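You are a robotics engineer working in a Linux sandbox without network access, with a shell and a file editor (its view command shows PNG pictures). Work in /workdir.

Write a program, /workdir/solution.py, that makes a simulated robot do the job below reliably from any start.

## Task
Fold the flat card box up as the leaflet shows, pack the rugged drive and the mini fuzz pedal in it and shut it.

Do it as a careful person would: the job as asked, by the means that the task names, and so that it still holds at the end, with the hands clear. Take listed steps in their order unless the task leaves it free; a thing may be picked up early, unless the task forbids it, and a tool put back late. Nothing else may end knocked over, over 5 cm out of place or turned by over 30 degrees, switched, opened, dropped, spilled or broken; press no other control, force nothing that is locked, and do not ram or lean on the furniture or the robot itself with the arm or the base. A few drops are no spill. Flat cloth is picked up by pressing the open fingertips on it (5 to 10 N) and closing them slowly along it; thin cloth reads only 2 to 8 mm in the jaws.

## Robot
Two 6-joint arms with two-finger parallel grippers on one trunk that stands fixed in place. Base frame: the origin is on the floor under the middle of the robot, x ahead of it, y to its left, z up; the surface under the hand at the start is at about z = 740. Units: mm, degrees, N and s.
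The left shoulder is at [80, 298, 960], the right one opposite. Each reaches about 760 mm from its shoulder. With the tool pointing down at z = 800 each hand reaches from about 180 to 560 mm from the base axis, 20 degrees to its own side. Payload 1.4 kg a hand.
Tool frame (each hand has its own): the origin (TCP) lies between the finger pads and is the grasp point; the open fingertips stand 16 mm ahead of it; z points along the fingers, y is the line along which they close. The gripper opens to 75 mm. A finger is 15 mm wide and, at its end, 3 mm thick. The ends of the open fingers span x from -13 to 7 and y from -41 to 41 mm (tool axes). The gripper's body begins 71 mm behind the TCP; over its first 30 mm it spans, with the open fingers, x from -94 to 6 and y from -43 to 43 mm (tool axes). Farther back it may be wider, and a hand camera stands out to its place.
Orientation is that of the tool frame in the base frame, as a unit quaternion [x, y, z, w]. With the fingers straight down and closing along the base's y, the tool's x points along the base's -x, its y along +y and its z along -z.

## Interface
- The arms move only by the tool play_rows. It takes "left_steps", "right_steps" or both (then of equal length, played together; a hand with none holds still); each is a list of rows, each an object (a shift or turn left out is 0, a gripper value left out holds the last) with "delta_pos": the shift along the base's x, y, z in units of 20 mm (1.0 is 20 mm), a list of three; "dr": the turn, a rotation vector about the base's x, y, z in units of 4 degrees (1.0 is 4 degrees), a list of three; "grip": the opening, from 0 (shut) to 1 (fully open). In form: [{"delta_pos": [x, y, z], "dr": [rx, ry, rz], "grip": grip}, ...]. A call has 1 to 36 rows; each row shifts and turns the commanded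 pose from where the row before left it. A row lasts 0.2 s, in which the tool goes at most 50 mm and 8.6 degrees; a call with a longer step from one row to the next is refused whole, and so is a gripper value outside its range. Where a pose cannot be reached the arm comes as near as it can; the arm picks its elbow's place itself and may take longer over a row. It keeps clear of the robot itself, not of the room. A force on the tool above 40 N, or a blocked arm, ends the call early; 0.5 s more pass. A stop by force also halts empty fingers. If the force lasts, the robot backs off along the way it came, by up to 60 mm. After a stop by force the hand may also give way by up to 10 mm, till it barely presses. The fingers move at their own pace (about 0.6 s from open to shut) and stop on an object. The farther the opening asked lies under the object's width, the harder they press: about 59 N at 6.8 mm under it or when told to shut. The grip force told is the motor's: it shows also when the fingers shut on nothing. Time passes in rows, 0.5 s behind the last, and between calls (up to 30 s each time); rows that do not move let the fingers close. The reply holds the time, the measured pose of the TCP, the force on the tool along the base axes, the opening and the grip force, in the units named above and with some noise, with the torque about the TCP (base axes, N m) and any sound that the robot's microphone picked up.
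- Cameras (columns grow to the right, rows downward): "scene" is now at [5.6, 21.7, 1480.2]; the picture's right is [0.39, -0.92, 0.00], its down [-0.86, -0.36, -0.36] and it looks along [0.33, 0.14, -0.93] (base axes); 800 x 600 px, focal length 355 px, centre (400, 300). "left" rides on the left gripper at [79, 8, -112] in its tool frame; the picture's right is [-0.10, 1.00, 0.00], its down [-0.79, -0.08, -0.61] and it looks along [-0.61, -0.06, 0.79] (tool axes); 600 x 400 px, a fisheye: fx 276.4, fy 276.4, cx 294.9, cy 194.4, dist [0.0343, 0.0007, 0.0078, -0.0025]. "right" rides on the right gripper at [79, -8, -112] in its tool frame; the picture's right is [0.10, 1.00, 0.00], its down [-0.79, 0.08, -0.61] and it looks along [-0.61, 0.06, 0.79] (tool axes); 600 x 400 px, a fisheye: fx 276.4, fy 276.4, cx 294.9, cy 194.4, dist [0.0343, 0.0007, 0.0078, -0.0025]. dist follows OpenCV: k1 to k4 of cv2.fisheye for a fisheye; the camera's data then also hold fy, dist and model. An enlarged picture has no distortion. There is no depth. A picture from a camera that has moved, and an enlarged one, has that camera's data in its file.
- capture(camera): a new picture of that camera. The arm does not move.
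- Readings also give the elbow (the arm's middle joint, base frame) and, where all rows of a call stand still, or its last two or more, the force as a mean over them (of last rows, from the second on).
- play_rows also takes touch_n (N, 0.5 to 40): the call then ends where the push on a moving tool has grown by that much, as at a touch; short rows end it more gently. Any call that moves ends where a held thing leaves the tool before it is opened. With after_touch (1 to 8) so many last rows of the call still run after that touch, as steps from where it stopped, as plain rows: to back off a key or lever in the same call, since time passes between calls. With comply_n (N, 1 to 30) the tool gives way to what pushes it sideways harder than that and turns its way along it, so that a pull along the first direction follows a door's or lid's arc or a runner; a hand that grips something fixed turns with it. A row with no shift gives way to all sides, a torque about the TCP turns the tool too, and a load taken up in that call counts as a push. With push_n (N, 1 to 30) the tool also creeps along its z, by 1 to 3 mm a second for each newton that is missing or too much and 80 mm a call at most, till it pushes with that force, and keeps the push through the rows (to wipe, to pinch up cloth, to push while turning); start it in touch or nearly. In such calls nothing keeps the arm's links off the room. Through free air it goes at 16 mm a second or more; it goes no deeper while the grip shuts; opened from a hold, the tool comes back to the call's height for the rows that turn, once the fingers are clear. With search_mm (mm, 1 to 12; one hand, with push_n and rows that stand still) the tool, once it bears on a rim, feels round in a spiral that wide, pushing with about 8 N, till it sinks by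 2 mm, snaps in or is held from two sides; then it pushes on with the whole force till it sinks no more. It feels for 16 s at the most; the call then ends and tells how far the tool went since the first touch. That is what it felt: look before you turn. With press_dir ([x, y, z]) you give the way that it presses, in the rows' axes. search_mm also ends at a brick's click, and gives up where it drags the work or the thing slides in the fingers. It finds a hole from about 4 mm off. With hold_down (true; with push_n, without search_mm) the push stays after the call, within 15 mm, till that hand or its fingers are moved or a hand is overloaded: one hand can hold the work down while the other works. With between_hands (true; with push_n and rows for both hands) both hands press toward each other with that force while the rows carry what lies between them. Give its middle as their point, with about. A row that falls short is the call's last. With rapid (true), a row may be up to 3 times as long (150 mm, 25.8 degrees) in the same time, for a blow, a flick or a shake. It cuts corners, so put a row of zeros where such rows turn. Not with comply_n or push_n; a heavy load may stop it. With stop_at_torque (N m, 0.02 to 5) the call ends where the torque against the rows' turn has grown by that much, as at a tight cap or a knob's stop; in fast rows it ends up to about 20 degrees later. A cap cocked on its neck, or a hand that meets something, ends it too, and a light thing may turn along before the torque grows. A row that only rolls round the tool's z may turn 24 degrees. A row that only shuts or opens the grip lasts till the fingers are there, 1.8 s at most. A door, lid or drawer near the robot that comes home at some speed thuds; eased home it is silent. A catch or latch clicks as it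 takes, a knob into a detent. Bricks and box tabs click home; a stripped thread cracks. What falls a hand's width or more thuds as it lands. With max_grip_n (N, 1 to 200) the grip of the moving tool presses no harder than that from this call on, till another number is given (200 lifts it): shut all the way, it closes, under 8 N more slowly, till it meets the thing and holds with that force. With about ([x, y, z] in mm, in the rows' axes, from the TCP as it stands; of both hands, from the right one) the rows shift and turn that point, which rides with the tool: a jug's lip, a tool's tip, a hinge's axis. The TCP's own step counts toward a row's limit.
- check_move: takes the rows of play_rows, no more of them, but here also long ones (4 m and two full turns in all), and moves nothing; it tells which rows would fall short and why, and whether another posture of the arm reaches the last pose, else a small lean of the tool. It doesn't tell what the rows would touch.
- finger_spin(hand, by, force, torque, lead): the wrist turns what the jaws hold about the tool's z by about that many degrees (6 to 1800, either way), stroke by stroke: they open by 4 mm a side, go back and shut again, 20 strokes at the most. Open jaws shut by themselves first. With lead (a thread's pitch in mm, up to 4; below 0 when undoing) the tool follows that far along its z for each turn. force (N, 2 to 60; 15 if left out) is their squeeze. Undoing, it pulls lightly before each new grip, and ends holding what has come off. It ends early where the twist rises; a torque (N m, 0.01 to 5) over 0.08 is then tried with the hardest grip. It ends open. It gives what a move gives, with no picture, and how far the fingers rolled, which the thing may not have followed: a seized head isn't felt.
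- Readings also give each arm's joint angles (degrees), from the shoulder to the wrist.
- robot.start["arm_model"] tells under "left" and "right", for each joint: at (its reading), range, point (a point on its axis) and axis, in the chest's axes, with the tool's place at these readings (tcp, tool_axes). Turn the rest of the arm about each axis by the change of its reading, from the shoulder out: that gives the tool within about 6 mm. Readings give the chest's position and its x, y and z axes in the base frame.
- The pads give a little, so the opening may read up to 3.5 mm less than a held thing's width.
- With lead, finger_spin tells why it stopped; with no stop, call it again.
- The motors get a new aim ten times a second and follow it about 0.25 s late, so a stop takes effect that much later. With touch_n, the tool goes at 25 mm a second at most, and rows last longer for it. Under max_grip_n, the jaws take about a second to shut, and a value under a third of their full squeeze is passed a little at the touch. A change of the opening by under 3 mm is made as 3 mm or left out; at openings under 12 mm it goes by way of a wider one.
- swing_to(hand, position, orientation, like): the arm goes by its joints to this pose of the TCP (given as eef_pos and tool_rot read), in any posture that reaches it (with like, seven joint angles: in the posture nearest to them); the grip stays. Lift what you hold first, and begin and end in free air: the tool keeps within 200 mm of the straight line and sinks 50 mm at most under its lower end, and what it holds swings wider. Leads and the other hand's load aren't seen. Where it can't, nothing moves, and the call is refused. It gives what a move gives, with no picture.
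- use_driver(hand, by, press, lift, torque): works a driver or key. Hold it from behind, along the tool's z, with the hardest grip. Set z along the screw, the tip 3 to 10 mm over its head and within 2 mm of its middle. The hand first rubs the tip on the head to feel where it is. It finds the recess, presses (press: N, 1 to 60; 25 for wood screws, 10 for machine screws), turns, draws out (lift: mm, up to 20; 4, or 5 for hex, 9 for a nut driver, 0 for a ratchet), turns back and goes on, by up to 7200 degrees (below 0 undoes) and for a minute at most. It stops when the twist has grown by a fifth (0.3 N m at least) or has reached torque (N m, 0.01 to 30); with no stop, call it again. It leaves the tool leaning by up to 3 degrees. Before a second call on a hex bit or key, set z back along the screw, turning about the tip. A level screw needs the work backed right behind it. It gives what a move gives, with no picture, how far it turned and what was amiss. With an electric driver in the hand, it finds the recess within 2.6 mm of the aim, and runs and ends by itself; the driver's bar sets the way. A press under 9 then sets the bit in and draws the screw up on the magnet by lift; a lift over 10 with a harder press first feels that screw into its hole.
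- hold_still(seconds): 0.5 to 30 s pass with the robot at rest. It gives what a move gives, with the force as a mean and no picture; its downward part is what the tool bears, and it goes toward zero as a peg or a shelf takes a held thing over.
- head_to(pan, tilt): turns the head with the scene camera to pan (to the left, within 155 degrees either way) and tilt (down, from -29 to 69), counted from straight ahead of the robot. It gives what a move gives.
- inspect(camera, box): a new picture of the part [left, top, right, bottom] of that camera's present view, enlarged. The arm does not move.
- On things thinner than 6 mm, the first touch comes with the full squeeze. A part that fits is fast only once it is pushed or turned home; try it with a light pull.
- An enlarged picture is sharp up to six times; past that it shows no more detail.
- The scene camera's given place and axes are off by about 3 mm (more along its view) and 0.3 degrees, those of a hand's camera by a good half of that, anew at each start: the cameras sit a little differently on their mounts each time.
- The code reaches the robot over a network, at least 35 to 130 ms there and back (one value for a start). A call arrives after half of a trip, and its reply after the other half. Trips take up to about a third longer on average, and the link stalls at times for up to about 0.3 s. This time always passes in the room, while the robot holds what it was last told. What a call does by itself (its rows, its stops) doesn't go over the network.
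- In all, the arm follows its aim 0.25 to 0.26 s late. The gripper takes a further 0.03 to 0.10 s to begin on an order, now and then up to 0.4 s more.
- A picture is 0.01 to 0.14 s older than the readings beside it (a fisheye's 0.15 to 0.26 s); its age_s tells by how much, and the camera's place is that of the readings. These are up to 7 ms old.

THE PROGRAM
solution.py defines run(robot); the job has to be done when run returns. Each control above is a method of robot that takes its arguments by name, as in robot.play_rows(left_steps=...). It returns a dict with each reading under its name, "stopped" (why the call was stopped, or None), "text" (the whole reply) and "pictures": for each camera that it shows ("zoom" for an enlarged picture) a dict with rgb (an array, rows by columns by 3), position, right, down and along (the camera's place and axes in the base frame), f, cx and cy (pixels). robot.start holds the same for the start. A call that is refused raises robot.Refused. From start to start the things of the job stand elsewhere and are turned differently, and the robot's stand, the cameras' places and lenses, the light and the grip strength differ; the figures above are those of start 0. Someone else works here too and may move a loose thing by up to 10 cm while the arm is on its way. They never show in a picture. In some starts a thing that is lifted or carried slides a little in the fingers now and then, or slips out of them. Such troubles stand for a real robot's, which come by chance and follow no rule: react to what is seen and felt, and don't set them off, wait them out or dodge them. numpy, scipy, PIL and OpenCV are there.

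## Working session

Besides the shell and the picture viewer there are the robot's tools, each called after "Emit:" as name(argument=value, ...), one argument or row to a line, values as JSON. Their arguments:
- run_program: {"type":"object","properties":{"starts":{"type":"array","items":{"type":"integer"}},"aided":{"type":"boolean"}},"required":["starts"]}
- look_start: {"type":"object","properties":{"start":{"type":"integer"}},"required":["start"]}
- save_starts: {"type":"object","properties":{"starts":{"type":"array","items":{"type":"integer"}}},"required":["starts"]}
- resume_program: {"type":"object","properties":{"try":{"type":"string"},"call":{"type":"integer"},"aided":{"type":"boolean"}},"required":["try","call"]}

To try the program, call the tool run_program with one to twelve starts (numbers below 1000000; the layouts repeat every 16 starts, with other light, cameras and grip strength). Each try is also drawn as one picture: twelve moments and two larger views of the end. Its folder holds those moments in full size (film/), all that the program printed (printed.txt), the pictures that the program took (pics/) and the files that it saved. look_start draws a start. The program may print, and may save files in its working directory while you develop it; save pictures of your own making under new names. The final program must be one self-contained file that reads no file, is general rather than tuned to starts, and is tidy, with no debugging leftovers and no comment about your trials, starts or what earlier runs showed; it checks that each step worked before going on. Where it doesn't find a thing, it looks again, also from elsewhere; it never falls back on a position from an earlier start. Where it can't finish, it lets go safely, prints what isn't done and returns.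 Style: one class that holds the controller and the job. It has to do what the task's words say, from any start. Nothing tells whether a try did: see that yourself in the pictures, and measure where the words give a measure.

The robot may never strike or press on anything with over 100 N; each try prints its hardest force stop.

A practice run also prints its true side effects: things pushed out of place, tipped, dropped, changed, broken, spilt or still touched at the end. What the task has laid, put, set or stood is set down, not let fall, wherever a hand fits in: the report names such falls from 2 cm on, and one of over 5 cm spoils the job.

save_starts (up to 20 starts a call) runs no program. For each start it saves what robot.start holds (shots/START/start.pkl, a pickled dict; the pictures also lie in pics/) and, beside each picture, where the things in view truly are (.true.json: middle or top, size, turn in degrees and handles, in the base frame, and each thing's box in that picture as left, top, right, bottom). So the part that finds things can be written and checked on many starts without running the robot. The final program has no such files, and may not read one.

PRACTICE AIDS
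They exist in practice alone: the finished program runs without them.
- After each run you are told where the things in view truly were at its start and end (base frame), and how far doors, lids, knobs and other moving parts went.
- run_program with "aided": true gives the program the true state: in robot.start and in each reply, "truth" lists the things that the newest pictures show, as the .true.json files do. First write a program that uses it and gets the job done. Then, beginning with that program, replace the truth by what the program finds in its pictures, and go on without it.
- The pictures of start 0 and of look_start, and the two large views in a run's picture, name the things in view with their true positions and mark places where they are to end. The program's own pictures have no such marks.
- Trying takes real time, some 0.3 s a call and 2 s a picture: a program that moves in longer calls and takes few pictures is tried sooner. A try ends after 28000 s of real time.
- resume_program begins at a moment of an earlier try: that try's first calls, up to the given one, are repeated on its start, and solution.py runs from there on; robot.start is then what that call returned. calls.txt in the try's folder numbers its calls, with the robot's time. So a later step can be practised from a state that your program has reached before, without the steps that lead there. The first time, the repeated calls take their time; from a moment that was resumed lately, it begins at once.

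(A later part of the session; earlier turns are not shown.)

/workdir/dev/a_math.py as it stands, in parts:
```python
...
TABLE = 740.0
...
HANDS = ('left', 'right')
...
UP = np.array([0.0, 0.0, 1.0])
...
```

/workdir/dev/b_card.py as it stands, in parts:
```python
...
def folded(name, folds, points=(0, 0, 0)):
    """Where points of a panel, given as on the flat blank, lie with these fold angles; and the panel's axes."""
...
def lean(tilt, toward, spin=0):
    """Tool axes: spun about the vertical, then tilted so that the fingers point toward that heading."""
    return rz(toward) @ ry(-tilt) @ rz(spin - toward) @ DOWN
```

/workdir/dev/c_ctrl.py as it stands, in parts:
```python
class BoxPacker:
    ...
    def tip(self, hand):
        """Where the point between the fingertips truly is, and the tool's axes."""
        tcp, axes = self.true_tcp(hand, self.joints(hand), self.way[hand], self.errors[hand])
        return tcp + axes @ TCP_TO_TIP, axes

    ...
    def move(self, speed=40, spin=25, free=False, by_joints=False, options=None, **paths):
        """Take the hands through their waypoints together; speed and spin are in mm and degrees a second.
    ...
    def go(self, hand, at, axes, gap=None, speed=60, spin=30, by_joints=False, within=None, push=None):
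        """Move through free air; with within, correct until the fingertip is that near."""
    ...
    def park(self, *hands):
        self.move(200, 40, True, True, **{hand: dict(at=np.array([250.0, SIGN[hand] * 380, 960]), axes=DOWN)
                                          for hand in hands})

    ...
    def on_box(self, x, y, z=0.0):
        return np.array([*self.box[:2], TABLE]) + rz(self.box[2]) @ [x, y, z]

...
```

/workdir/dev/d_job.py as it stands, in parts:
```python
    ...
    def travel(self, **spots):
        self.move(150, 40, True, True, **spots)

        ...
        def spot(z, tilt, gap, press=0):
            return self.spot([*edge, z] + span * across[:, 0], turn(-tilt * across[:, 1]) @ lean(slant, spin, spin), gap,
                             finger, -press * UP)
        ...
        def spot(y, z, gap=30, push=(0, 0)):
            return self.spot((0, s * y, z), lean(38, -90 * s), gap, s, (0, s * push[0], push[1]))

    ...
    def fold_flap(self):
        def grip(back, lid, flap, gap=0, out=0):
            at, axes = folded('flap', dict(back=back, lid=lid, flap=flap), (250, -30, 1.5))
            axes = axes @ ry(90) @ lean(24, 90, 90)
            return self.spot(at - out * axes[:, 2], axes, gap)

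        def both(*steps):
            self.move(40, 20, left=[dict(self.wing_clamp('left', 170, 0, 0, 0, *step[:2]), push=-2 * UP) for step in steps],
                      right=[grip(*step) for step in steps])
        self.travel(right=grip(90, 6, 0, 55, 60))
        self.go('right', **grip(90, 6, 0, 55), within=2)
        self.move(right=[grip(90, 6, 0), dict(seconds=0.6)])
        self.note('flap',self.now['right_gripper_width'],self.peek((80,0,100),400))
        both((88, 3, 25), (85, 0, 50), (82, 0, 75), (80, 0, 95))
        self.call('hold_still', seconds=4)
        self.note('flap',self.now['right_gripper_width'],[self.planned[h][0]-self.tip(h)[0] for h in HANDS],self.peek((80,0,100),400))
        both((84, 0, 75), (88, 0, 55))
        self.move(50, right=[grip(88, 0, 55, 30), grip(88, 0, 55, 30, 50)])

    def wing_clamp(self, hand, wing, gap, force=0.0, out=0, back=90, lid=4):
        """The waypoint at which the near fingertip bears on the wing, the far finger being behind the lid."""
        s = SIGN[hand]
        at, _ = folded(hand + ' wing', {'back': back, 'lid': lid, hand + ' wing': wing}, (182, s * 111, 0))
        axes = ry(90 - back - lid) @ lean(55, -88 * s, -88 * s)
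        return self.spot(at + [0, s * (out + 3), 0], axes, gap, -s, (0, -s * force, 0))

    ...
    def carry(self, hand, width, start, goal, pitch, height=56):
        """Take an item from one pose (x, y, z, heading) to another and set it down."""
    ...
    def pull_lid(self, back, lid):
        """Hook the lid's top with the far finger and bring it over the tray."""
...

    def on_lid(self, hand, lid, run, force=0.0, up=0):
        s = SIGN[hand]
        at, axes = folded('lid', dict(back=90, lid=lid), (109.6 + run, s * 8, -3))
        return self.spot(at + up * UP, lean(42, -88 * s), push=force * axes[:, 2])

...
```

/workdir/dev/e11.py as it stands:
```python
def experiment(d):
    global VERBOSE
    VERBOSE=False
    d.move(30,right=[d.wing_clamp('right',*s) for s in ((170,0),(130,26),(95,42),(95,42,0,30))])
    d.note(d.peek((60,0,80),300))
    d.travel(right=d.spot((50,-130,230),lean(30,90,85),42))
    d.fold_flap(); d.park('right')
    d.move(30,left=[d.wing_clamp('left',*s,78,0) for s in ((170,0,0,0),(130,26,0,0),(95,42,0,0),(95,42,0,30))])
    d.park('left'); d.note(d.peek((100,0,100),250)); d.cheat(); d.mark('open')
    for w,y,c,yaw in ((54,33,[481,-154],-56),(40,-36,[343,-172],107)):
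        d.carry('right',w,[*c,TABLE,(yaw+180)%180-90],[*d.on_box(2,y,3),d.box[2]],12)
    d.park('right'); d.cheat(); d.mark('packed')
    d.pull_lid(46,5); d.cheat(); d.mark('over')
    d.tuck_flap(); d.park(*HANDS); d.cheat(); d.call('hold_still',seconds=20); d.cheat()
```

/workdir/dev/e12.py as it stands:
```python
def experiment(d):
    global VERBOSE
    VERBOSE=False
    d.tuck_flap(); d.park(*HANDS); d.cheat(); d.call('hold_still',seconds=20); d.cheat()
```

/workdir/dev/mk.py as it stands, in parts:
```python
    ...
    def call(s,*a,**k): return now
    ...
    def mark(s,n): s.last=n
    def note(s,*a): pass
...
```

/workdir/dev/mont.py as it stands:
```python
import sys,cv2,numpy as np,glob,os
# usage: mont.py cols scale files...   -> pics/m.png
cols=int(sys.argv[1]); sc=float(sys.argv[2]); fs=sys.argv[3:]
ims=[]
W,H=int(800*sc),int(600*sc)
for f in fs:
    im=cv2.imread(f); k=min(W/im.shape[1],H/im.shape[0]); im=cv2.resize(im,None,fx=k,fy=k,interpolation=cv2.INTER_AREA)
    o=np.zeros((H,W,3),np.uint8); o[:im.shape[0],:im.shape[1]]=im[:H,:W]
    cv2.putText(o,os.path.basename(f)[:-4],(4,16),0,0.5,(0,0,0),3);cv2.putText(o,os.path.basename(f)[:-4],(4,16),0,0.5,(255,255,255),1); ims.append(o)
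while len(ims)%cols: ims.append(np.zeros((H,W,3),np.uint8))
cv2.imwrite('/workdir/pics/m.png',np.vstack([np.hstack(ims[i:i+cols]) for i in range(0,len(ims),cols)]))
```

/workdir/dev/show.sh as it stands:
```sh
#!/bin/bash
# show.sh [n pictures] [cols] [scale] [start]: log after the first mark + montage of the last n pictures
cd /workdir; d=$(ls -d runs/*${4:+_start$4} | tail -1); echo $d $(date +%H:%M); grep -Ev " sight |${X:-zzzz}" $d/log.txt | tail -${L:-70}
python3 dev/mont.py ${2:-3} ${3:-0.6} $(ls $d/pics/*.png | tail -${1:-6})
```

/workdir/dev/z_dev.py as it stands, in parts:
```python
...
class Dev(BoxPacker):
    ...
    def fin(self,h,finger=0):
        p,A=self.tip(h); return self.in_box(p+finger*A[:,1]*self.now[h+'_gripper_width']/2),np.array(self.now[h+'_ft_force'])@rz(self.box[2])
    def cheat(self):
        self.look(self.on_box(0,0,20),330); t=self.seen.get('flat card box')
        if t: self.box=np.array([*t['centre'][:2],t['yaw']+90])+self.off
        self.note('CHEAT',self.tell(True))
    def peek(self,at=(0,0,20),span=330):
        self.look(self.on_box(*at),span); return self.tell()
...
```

Emit:
resume_program(
  try="070_start13",
  call=429,
  aided=true,
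)

```text
start 13: the program ran to its end; ended at 834 s after 48 calls; force stops 0; side effects: none; picture: runs/071_start13/film.png
truly, at the start (base frame, mm): flat card box middle [332.0, 72.0, 741.0], turned -71.0 degrees; rugged drive middle [481.0, -154.0, 749.0], turned -56.0 degrees; flat card box inside top [333.0, 72.0, 743.0], turned -71.0 degrees; mini fuzz pedal middle [343.0, -172.0, 756.0], turned 107.0 degrees; flat card box left side middle [296.0, 179.0, 741.0], turned to 0.0 degrees (shut 90.0, open 0.0); flat card box back wall middle [415.0, 100.0, 741.0], turned to -0.0 degrees (shut 90.0, open 0.0); flat card box front wall middle [248.0, 43.0, 741.0], turned to -0.0 degrees (shut 90.0, open 0.0); flat card box left back ear middle [379.0, 207.0, 741.0], turned to 0.0 degrees (shut 90.0, open 0.0); flat card box left front ear middle [210.0, 150.0, 741.0], turned to -0.0 degrees (shut 90.0, open 0.0); flat card box wall top middle [225.0, 35.0, 741.0], turned to -0.0 degrees (shut 90.0, open 0.0); flat card box inner wall middle [202.0, 27.0, 741.0], turned to -0.0 degrees (shut 90.0, open 0.0); flat card box right side middle [368.0, -36.0, 741.0], turned to 0.0 degrees (shut 90.0, open 0.0); flat card box lid middle [494.0, 126.0, 741.0], turned to -0.0 degrees (shut 90.0, open 0.0); flat card box right back ear middle [451.0, -7.0, 741.0], turned to 0.0 degrees (shut 90.0, open 0.0); flat card box right front ear middle [283.0, -64.0, 741.0], turned to 0.0 degrees (shut 90.0, open 0.0); flat card box left lid wing middle [464.0, 225.0, 741.0], turned to 0.0 degrees (shut 90.0, open 0.0)
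truly, at the end (base frame, mm): flat card box middle [418.0, 108.0, 741.0], turned -87.0 degrees; rugged drive middle [412.0, 137.0, 752.0], turned -87.0 degrees; flat card box inside top [419.0, 108.0, 743.0], turned -87.0 degrees; mini fuzz pedal middle [419.0, 70.0, 759.0], turned 94.0 degrees; cleaner bottle cap middle [241.0, -420.0, 748.0], turned 90.0 degrees; folded teal t-shirt middle [365.0, 457.0, 771.0], turned -89.0 degrees; duster middle [386.0, -344.0, 756.0], its own corners [[372.0, -228.0, 742.0], [313.0, -317.0, 741.0], [302.0, -437.0, 741.0], [453.0, -351.0, 741.0]], 29% lying open; folded teal t-shirt middle [373.0, 462.0, 750.0], turned -91.0 degrees; head cleaner bottle middle [495.0, -435.0, 780.0], turned -90.0 degrees; flat card box left side middle [413.0, 199.0, 763.0], turned to 88.8 degrees (shut 90.0, open 0.0); swab tube middle [500.0, -315.0, 780.0], turned -90.0 degrees; flat card box left lid wing middle [480.0, 194.0, 835.0], turned to 102.8 degrees (shut 90.0, open 0.0); dust brush middle [500.0, -255.0, 776.0], turned -90.0 degrees; flat card box wall top middle [354.0, 105.0, 785.0], turned to 80.2 degrees (shut 90.0, open 0.0); caddy middle [364.0, -600.0, 766.0], turned -90.0 degrees; flat card box lid flap middle [474.0, 110.0, 906.0], turned to 38.5 degrees (shut 90.0, open 0.0)
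truly, parts that move: flat card box left side turns from 90 (shut) to 0 (open) degrees: 0 at the start, 0 to 88.8 on the way, 88.8 at the end; flat card box back wall turns from 90 (shut) to 0 (open) degrees: -0 at the start, -0 to 90.7 on the way, 85.9 at the end; flat card box front wall turns from 90 (shut) to 0 (open) degrees: -0 at the start, -0 to 90.4 on the way, 89.4 at the end; flat card box left back ear turns from 90 (shut) to 0 (open) degrees: 0 at the start, 0 to 92.4 on the way, 89.3 at the end; flat card box left front ear turns from 90 (shut) to 0 (open) degrees: -0 at the start, -0 to 89.5 on the way, 89.5 at the end; flat card box wall top turns from 90 (shut) to 0 (open) degrees: -0 at the start, -0 to 80.2 on the way, 80.2 at the end; flat card box inner wall turns from 90 (shut) to 0 (open) degrees: -0 at the start, -0 to 98.7 on the way, 98.7 at the end; flat card box right side turns from 90 (shut) to 0 (open) degrees: 0 at the start, 0 to 88.8 on the way, 88.8 at the end
```

```bash
cd /workdir && X='follow|grip|over 5|over 3|low |down' dev/show.sh 10 5 0.42 | sed 's/array//g'
```

```text
runs/071_start13 07:29
437 anchored [-1.5 -0.5 -1.5] L=63
441 === MARK anchored t 775.9 F [3.6, -5.4, -3.7] [-0.9, -1.0, 0.3]
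442   settle 0 {'left': ([ 0.2, -1.2,  1.7]), 'right': ([-0.7,  0.3,  1.6])} {'left': ([ 0.1,  0.1, -0.3]), 'right': ([-0.1, -0. , -1.3])}
443 (62, 55, 0.3) [([ 0.2, -1.2,  1.7]), ([-0.7,  0.3,  1.8])] B=90 L=65 fl=56
446   settle 2 {'left': ([0.2, 0.7, 1.6]), 'right': ([1.3, 1.2, 2.2])} {'left': ([1.7, 0.1, 0.9]), 'right': ([0. , 0.7, 1. ])}
447 (62, 70, 2) [([-0.3,  0.7,  1.5]), ([1.3, 1. , 2.1])] B=85 L=72 fl=58
451   settle 3 {'left': ([-4.4, -5.5,  2.3]), 'right': ([ 2.1, -0.4, -0.2])} {'left': ([ 1.8,  0.2, -3. ]), 'right': ([ 0.2, -0. ,  0.7])}
452 (62, 90, 4) [([-4.9, -5.6,  2.7]), ([ 2. , -0.4, -0.3])] L=76 rb=89 box=[356, 56, 741],21,t0
456   settle 3 {'left': ([ 1.1, -3.5, -0.4]), 'right': ([1.2, 0.4, 0.1])} {'left': ([ 3.1, -0.8, -2.8]), 'right': ([ 0.5, -0.3,  0.6])}
457 (62, 108, 5.5) [([ 0.2, -3.3, -0. ]), ([ 1. ,  0.5, -0. ])] 
461   settle 3 {'left': ([-2.9, -3.9,  0.2]), 'right': ([0.8, 0.7, 4.9])} {'left': ([ 1.9, -1. , -2.7]), 'right': ([0.5, 0. , 1.6])}
462 (72, 106, 5, 0.3) [([-3.5, -3.6,  0.6]), ([0.6, 0.7, 4.7])] B=86 L=84 fl=56 box=[358, 56, 741],21,t0
466   settle 3 {'left': ([-13.7,   4.6, -10.5]), 'right': ([-1.5, -1.3,  1.6])} {'left': ([ 1.1,  1.9, -3.3]), 'right': ([-0.4, -0.9,  1.5])}
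467 (80, 102, 4.5, 0.5) [([-14.,   4., -10.]), ([-1.4, -1.1,  1.4])] F=90 lb=89 L=86 fl=50 box=[368, 52, 741],23,t0
467 === MARK tucked t 799.7 F [-9.7, 1.6, 14.7] [3.4, 1.7, 2.2]
470 let go B=87 F=89 L=85
472 pressed (([  4.8, -10.3,  44.4]), ([ 3.2,  1.1, 18.3])) B=91 F=90 L=87 fl=11 rb=91 box=[367, 52, 741],23,t0
475 CHEAT lw=103 ls=89 fl=38 T=80 box=[418, 108, 741],3,t0
477 CHEAT lw=103 ls=89 fl=38 T=80 box=[418, 108, 741],3,t0
477 === MARK end t 833.4 F [1.7, 0.0, -1.6] [5.1, -0.5, 2.4]
```

View /workdir/pics/m.png

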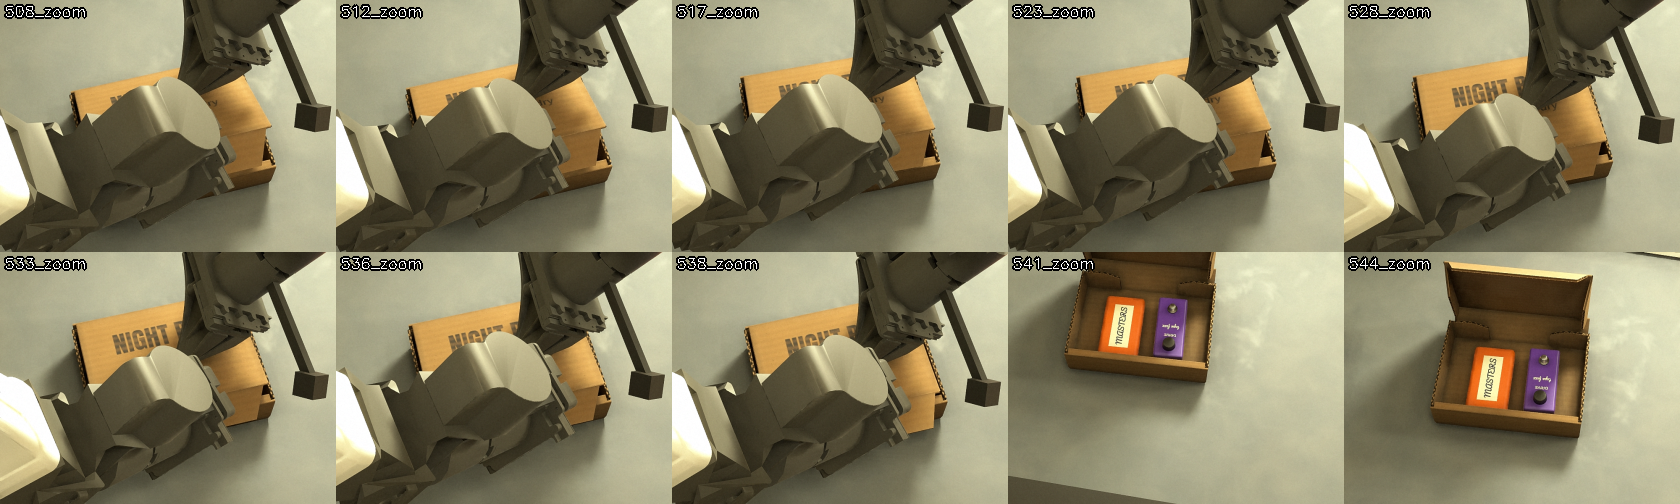

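```bash
cd /workdir
python3 - <<'E'
s=open('dev/d_job.py').read()
s=s.replace('''        self.move(50, right=[grip(88, 0, 55, 30), grip(88, 0, 55, 30, 50)])
''','''        self.move(50, right=[grip(88, 0, 55, 24), grip(88, 0, 55, 24, 40)])

    def crease_flap(self, steps):
        def squeeze(flap, gap, force=0.0, up=0):
            at, _ = folded('flap', dict(back=88, flap=flap), (256, -25, 0))
            return self.spot(at + (up + 2) * UP, lean(22, 90, 90), gap, 1, -force * UP)
        self.move(80, 35, True, right=squeeze(52, 44, up=45))
        self.go('right', **squeeze(52, 44, up=14), speed=30, within=2)
        for step in steps:
            self.move(15, right=[squeeze(*step), dict(seconds=0.4)])
            self.note(step,self.now['right_gripper_width'],self.now['right_finger_force'],[self.planned[h][0]-self.tip(h)[0] for h in HANDS],self.peek((60,0,120),260))
        self.call('hold_still', seconds=5)
        self.move(25, right=[squeeze(135, 28, 1), squeeze(100, 42), squeeze(90, 44, up=30)])
''')
s=s.replace('''    def on_lid(''','''    def press_lid(self):
        def press(lid, force):
            return self.spot(folded('lid', dict(back=90, lid=lid), (210.6, 12, 0))[0], lean(33, -90, -88), 75, 1, -force * UP)
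        for step in ((68,1),(75,2),(82,3),(90,5),(90,10)):
            self.move(15,left=[press(*step),dict(seconds=1)]); self.note(step,self.fin('left',1)[0],self.peek((0,0,50),260))
        self.call('hold_still', seconds=5)
        for step in ((90,0),(85,0),(78,0),(68,0)):
            self.move(15,left=[press(*step),dict(seconds=1)]); self.note(step,self.fin('left',1)[0],self.peek((0,0,50),260))

    def on_lid(''')
open('dev/d_job.py','w').write(s)
open('dev/e11.py','w').write('''def experiment(d):
    global VERBOSE
    VERBOSE=False
    d.move(30,right=[d.wing_clamp('right',*s) for s in ((170,0),(150,30),(110,50),(90,50,0,30))])
    d.note(d.peek((60,0,80),300))
    d.travel(right=d.spot((50,-130,230),lean(30,90,85),42))
    d.fold_flap(); d.mark('flap')
    d.crease_flap(((55,44,0.5),(75,42,2.5),(95,38,4),(115,32,4.5),(130,24,4.5),(150,16,3),(170,0,1)))
    d.park('right'); d.note(d.peek((60,0,80),300))
    d.move(30,left=[d.wing_clamp('left',*s,80,0) for s in ((170,0,0,0),(150,30,0,0),(110,50,0,0),(90,50,0,30))])
    d.park('left'); d.note(d.peek((100,0,100),250)); d.cheat(); d.mark('open')
    for w,y,c,yaw in ((54,33,[481,-154],-56),(40,-36,[343,-172],107)):
        d.carry('right',w,[*c,TABLE,(yaw+180)%180-90],[*d.on_box(2,y,3),d.box[2]],12)
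    d.park('right'); d.cheat(); d.mark('packed')
    d.pull_lid(46,5); d.cheat(); d.mark('over')
    d.press_lid(); d.cheat()
''')
E
python3 dev/mk.py dev/e11.py 069 two
```

```text
resume call 361
DRY EXC [('experiment', 1011), ('crease_flap', 812), ('move', 970), ('move', 337)] RuntimeError('the right hand does not reach [457.  61. 967.] [nan nan nan nan nan nan]')
```

Emit:
resume_program(
  try="069_start13",
  call=361,
  aided=true,
)

```text
start 13: the program ran to its end; ended at 668 s after 14 calls; force stops 0; side effects: post box lid is still touched; post box left dust is still touched; picture: runs/072_start13/film.png
truly, at the start (base frame, mm): flat card box middle [332.0, 72.0, 741.0], turned -71.0 degrees; rugged drive middle [481.0, -154.0, 749.0], turned -56.0 degrees; flat card box inside top [333.0, 72.0, 743.0], turned -71.0 degrees; mini fuzz pedal middle [343.0, -172.0, 756.0], turned 107.0 degrees; flat card box left side middle [296.0, 179.0, 741.0], turned to 0.0 degrees (shut 90.0, open 0.0); flat card box back wall middle [415.0, 100.0, 741.0], turned to -0.0 degrees (shut 90.0, open 0.0); flat card box front wall middle [248.0, 43.0, 741.0], turned to -0.0 degrees (shut 90.0, open 0.0); flat card box left back ear middle [379.0, 207.0, 741.0], turned to 0.0 degrees (shut 90.0, open 0.0); flat card box left front ear middle [210.0, 150.0, 741.0], turned to -0.0 degrees (shut 90.0, open 0.0); flat card box wall top middle [225.0, 35.0, 741.0], turned to -0.0 degrees (shut 90.0, open 0.0); flat card box inner wall middle [202.0, 27.0, 741.0], turned to -0.0 degrees (shut 90.0, open 0.0); flat card box right side middle [368.0, -36.0, 741.0], turned to 0.0 degrees (shut 90.0, open 0.0); flat card box lid middle [494.0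, 126.0, 741.0], turned to -0.0 degrees (shut 90.0, open 0.0); flat card box right back ear middle [451.0, -7.0, 741.0], turned to 0.0 degrees (shut 90.0, open 0.0); flat card box right front ear middle [283.0, -64.0, 741.0], turned to 0.0 degrees (shut 90.0, open 0.0); flat card box left lid wing middle [464.0, 225.0, 741.0], turned to 0.0 degrees (shut 90.0, open 0.0)
truly, at the end (base frame, mm): flat card box middle [378.0, 67.0, 741.0], turned -82.0 degrees; rugged drive middle [481.0, -154.0, 749.0], turned -56.0 degrees; flat card box inside top [380.0, 68.0, 743.0], turned -82.0 degrees; mini fuzz pedal middle [343.0, -172.0, 756.0], turned 107.0 degrees; flat card box left lid wing middle [443.0, 148.0, 848.0], turned to 172.0 degrees (shut 90.0, open 0.0); flat card box lid flap middle [444.0, 76.0, 917.0], turned to 52.4 degrees (shut 90.0, open 0.0); flat card box lid middle [455.0, 78.0, 845.0], turned to 10.8 degrees (shut 90.0, open 0.0); flat card box left back ear middle [431.0, 143.0, 763.0], turned to 92.4 degrees (shut 90.0, open 0.0); flat card box right lid wing middle [451.0, -7.0, 848.0], turned to 101.4 degrees (shut 90.0, open 0.0); flat card box left side middle [366.0, 159.0, 763.0], turned to 88.6 degrees (shut 90.0, open 0.0); flat card box back wall middle [449.0, 77.0, 763.0], turned to 77.6 degrees (shut 90.0, open 0.0); flat card box wall top middle [315.0, 59.0, 785.0], turned to 80.2 degrees (shut 90.0, open 0.0); flat card box right back ear middle [449.0, 9.0, 763.0], turned to 93.0 degrees (shut 90.0, open 0.0); flat card box right side middle [391.0, -24.0, 763.0], turned to 88.6 degrees (shut 90.0, open 0.0); flat card box inner wall middle [319.0, 59.0, 765.0], turned to 98.7 degrees (shut 90.0, open 0.0); flat card box front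 wall middle [312.0, 58.0, 763.0], turned to 89.4 degrees (shut 90.0, open 0.0)
truly, parts that move: flat card box left side turns from 90 (shut) to 0 (open) degrees: 0 at the start, 0 to 88.6 on the way, 88.6 at the end; flat card box back wall turns from 90 (shut) to 0 (open) degrees: -0 at the start, -0 to 83 on the way, 77.6 at the end; flat card box front wall turns from 90 (shut) to 0 (open) degrees: -0 at the start, -0 to 89.4 on the way, 89.4 at the end; flat card box left back ear turns from 90 (shut) to 0 (open) degrees: 0 at the start, 0 to 92.4 on the way, 92.4 at the end; flat card box left front ear turns from 90 (shut) to 0 (open) degrees: -0 at the start, -0 to 89.5 on the way, 89.5 at the end; flat card box wall top turns from 90 (shut) to 0 (open) degrees: -0 at the start, -0 to 80.2 on the way, 80.2 at the end; flat card box inner wall turns from 90 (shut) to 0 (open) degrees: -0 at the start, -0 to 98.7 on the way, 98.7 at the end; flat card box right side turns from 90 (shut) to 0 (open) degrees: 0 at the start, 0 to 88.6 on the way, 88.6 at the end
EXC
```

```bash
cd /workdir && X='follow|grip|over 5|over 3|low |down' dev/show.sh 1 | sed 's/array//g'; python3 dev/mont.py 5 0.42 $(ls runs/072*/pics/*.png | sed -n '5p;7p;9p;11p;12p;14p;26p;29p;31p;36p')
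```

```text
runs/072_start13 07:31
363 lw=172 rw=101 box=[378, 66, 742],10,t0
370 flap 2.3 B=83 fl=3 box=[376, 70, 742],7,t0
373 flap 2.0 [([-4.5, -2.3,  2.5]), ([0.4, 0.2, 1.9])] B=69 L=13 fl=93 box=[379, 72, 741],6,t0
375 === MARK flap t 668.4 F [-0.9, -0.9, 1.9] [5.7, 6.4, -1.1]
375 EXC [('experiment', 1011), ('crease_flap', 812), ('move', 970), ('move', 337)] RuntimeError('the right hand does not reach [457.  62. 967.] [nan nan nan nan nan nan]')
375 === MARK end t 668.4 F [-0.9, -0.9, 1.9] [5.7, 6.4, -1.1]Traceback (most recent call last):
  File "/workdir/dev/mont.py", line 11, in <module>
    cv2.imwrite('/workdir/pics/m.png',np.vstack([np.hstack(ims[i:i+cols]) for i in range(0,len(ims),cols)]))
                                      ~~~~~~~~~^^^^^^^^^^^^^^^^^^^^^^^^^^^^^^^^^^^^^^^^^^^^^^^^^^^^^^^^^^^^
    return _nx.concatenate(arrs, 0, dtype=dtype, casting=casting)
           ~~~~~~~~~~~~~~~^^^^^^^^^^^^^^^^^^^^^^^^^^^^^^^^^^^^^^^
ValueError: need at least one array to concatenate
```

View /workdir/pics/m.png

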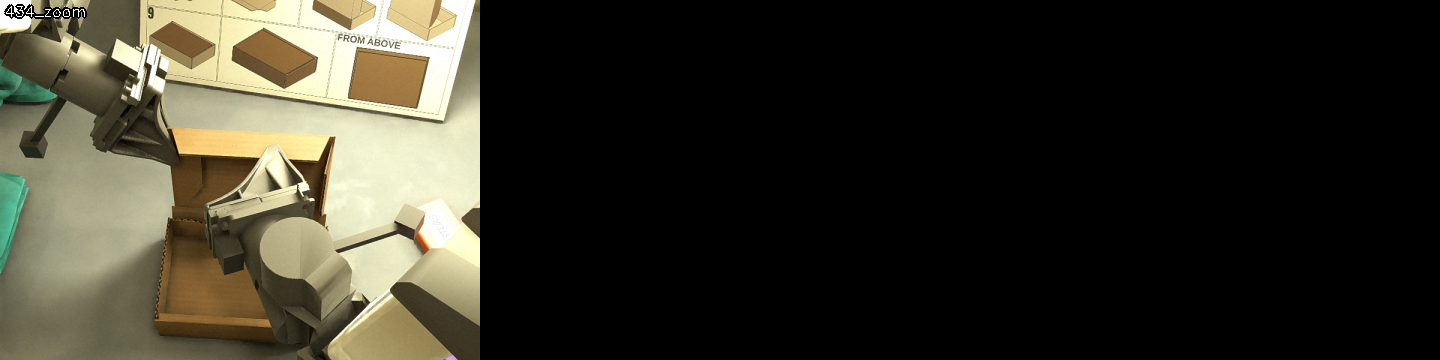

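```bash
cd /workdir && sed -i 's/(256, -25, 0))/(256, -35, 0))/; s/lean(22, 90, 90), gap, 1/lean(36, 88, 88), gap, 1/; s/squeeze(52, 44, up=45)/squeeze(52, 44, up=35)/' dev/d_job.py && python3 - <<'E'
l=open('dev/e11.py').read().split('\n'); open('dev/e12.py','w').write('\n'.join(l[:3]+l[7:]))
E
python3 dev/mk.py dev/e12.py 072 flap
```

```text
resume call 375
```

Emit:
resume_program(
  try="072_start13",
  call=375,
  aided=true,
)

```text
start 13: the program ran to its end; ended at 816 s after 93 calls; force stops 0; side effects: post box lid is still touched; picture: runs/073_start13/film.png
truly, at the start (base frame, mm): flat card box middle [332.0, 72.0, 741.0], turned -71.0 degrees; rugged drive middle [481.0, -154.0, 749.0], turned -56.0 degrees; flat card box inside top [333.0, 72.0, 743.0], turned -71.0 degrees; mini fuzz pedal middle [343.0, -172.0, 756.0], turned 107.0 degrees; flat card box left side middle [296.0, 179.0, 741.0], turned to 0.0 degrees (shut 90.0, open 0.0); flat card box back wall middle [415.0, 100.0, 741.0], turned to -0.0 degrees (shut 90.0, open 0.0); flat card box front wall middle [248.0, 43.0, 741.0], turned to -0.0 degrees (shut 90.0, open 0.0); flat card box left back ear middle [379.0, 207.0, 741.0], turned to 0.0 degrees (shut 90.0, open 0.0); flat card box left front ear middle [210.0, 150.0, 741.0], turned to -0.0 degrees (shut 90.0, open 0.0); flat card box wall top middle [225.0, 35.0, 741.0], turned to -0.0 degrees (shut 90.0, open 0.0); flat card box inner wall middle [202.0, 27.0, 741.0], turned to -0.0 degrees (shut 90.0, open 0.0); flat card box right side middle [368.0, -36.0, 741.0], turned to 0.0 degrees (shut 90.0, open 0.0); flat card box lid middle [494.0, 126.0, 741.0], turned to -0.0 degrees (shut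 90.0, open 0.0); flat card box right back ear middle [451.0, -7.0, 741.0], turned to 0.0 degrees (shut 90.0, open 0.0); flat card box right front ear middle [283.0, -64.0, 741.0], turned to 0.0 degrees (shut 90.0, open 0.0); flat card box left lid wing middle [464.0, 225.0, 741.0], turned to 0.0 degrees (shut 90.0, open 0.0)
truly, at the end (base frame, mm): flat card box middle [360.0, 28.0, 741.0], turned -64.0 degrees; rugged drive middle [349.0, 59.0, 752.0], turned -64.0 degrees; flat card box inside top [362.0, 29.0, 743.0], turned -64.0 degrees; mini fuzz pedal middle [378.0, -4.0, 759.0], turned 116.0 degrees; flat card box lid flap middle [311.0, 4.0, 812.0], turned to 87.0 degrees (shut 90.0, open 0.0); flat card box wall top middle [303.0, 0.0, 785.0], turned to 80.6 degrees (shut 90.0, open 0.0); flat card box left front ear middle [275.0, 59.0, 764.0], turned to 89.5 degrees (shut 90.0, open 0.0); flat card box left lid wing middle [325.0, 104.0, 793.0], turned to 102.7 degrees (shut 90.0, open 0.0); flat card box inner wall middle [306.0, 2.0, 764.0], turned to 98.3 degrees (shut 90.0, open 0.0); flat card box front wall middle [300.0, -1.0, 763.0], turned to 89.4 degrees (shut 90.0, open 0.0); flat card box lid middle [369.0, 32.0, 806.0], turned to 69.9 degrees (shut 90.0, open 0.0); flat card box left side middle [320.0, 111.0, 763.0], turned to 88.6 degrees (shut 90.0, open 0.0); flat card box left back ear middle [387.0, 117.0, 763.0], turned to 90.0 degrees (shut 90.0, open 0.0); flat card box right lid wing middle [398.0, -47.0, 792.0], turned to 100.5 degrees (shut 90.0, open 0.0); flat card box back wall middle [420.0, 57.0, 763.0], turned to 89.5 degrees (shut 90.0, open 0.0); flat card box right side middle [401.0, -55.0, 763.0], turned to 88.6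 degrees (shut 90.0, open 0.0)
truly, parts that move: flat card box left side turns from 90 (shut) to 0 (open) degrees: 0 at the start, 0 to 88.6 on the way, 88.6 at the end; flat card box back wall turns from 90 (shut) to 0 (open) degrees: -0 at the start, -0 to 90.7 on the way, 89.5 at the end; flat card box front wall turns from 90 (shut) to 0 (open) degrees: -0 at the start, -0 to 89.4 on the way, 89.4 at the end; flat card box left back ear turns from 90 (shut) to 0 (open) degrees: 0 at the start, 0 to 92.4 on the way, 90 at the end; flat card box left front ear turns from 90 (shut) to 0 (open) degrees: -0 at the start, -0 to 89.5 on the way, 89.5 at the end; flat card box wall top turns from 90 (shut) to 0 (open) degrees: -0 at the start, -0 to 80.6 on the way, 80.6 at the end; flat card box inner wall turns from 90 (shut) to 0 (open) degrees: -0 at the start, -0 to 98.7 on the way, 98.3 at the end; flat card box right side turns from 90 (shut) to 0 (open) degrees: 0 at the start, 0 to 88.6 on the way, 88.6 at the end
```

```bash
cd /workdir && X='follow|grip|over 5|over 3|low |down' dev/show.sh 1 | sed 's/array//g'; python3 dev/mont.py 5 0.42 $(ls runs/073*/pics/*.png | sed -n '2p;4p;6p;8p;9p;10p;22p;26p;28p;32p')
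```

```text
runs/073_start13 07:35
382 (55, 44, 0.5) 43.9 0.1 [([-3.3, -3.7,  0.6]), ([ 4.3,  2. , -2.3])] B=77 L=11 fl=67 box=[379, 67, 741],8,t0
384 (75, 42, 2.5) 41.2 0.0 [([-3.3, -3.8,  0.7]), ([4.2, 2.3, 3. ])] fl=87 box=[379, 67, 741],9,t0
386 (95, 38, 4) 38.0 0.0 [([-3.3, -3.8,  0.7]), ([2.2, 2.3, 3.3])] L=12 fl=101
388 (115, 32, 4.5) 32.3 2.5 [([-3.3, -3.8,  0.9]), ([ 1.2,  2.4, -1.7])] B=76 fl=106 box=[379, 66, 741],9,t0
390 (130, 24, 4.5) 24.8 3.2 [([-3. , -3.8,  0.9]), ([-2.4,  2.2, -6.6])] L=13 fl=111 box=[378, 67, 741],8,t0
392 (150, 16, 3) 17.2 5.5 [([-2.9, -3.8,  0.9]), ([ -3.1,   1.7, -11. ])] fl=120
394 (170, 0, 1) 5.0 54.7 [([-2.9, -3.7,  1.2]), ([ -7.6,   1.7, -15.2])] B=74 L=15 fl=156 box=[377, 69, 741],7,t0
398 B=75 L=14 fl=92 box=[378, 68, 741],8,t0
401 lw=104 box=[368, 57, 741],18,t0
402 CHEAT lb=92 lf=90 lw=104 ls=89 box=[368, 57, 741],18,t0
402 === MARK open t 708.0 F [6.4, 0.5, 3.1] [-0.1, 0.6, -1.2]
415  [(([ 2.3, 34. , 12. ]), -72.0), (([ -95.3, -208.7,   16. ]), 107.0)]
431  [(([ 2.3, 34. , 12. ]), -72.0), (([  0.7, -34.9,  19. ]), 108.0)]
433 CHEAT lb=92 lf=90 lw=104 ls=89 box=[368, 57, 741],18,t0
433 === MARK packed t 766.7 F [0.5, 0.2, -0.4] [5.8, -0.5, 3.1]
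437 (56, 5, 0.4) [-3.5 -2.7  0.1] B=56
439 (85, 6, 1) [ 2.5 -0.5  4.6] B=85 L=9 box=[367, 57, 741],18,t0
441 (90, 20, 1.8) [ 4.2 -1.8  3.7] B=91 L=12 box=[351, 49, 741],23,t0
443 (90, 35, 2) [-0.6 -1.   0.2] L=25
445 (90, 48, 2) [0.6 0.3 0.2] lw=103 L=42
447 (90, 62, 2.2) [ 3.6 -4.3  4. ] L=61
448 CHEAT B=91 F=89 I=99 lb=92 lf=90 lw=103 ls=89 L=61 fl=92 rw=101 rs=89 T=80 box=[351, 49, 741],23,t0
448 === MARK over t 783.6 F [2.0, 0.8, 5.7] [-0.3, 1.7, -0.8]
450 (68, 1) [-18.7  16.9  82.1] L=69 box=[346, 46, 741],26,t0
452 (75, 2) [-19.9  17.9  75.3] B=87 L=76 fl=88
454 (82, 3) [-18.3  17.3  73.7] B=85 lb=89 L=78 fl=85
456 (90, 5) [-13.1   2.9  70. ] box=[359, 33, 741],25,t0
458 (90, 10) [-13.2   3.1  68.9] I=98 box=[359, 32, 741],25,t0
461 (90, 0) [-10.   -5.   74.7] rw=100 T=81 box=[363, 28, 741],25,t0
463 (85, 0) [-10.1  -6.1  76.5] B=88 L=76 fl=88
465 (78, 0) [-20.3  -1.5  78.9] B=91 lb=90 L=72 fl=87 box=[360, 28, 741],26,t0
467 (68, 0) [-22.2   7.9  86.4] B=90 L=70
468 CHEAT B=90 F=89 I=98 lb=90 lf=90 lw=103 ls=89 L=70 fl=87 rw=100 rs=89 T=81 box=[360, 28, 741],26,t0
468 === MARK end t 815.9 F [-1.1, -2.2, -5.8] [-0.5, 1.1, 0.2]
```

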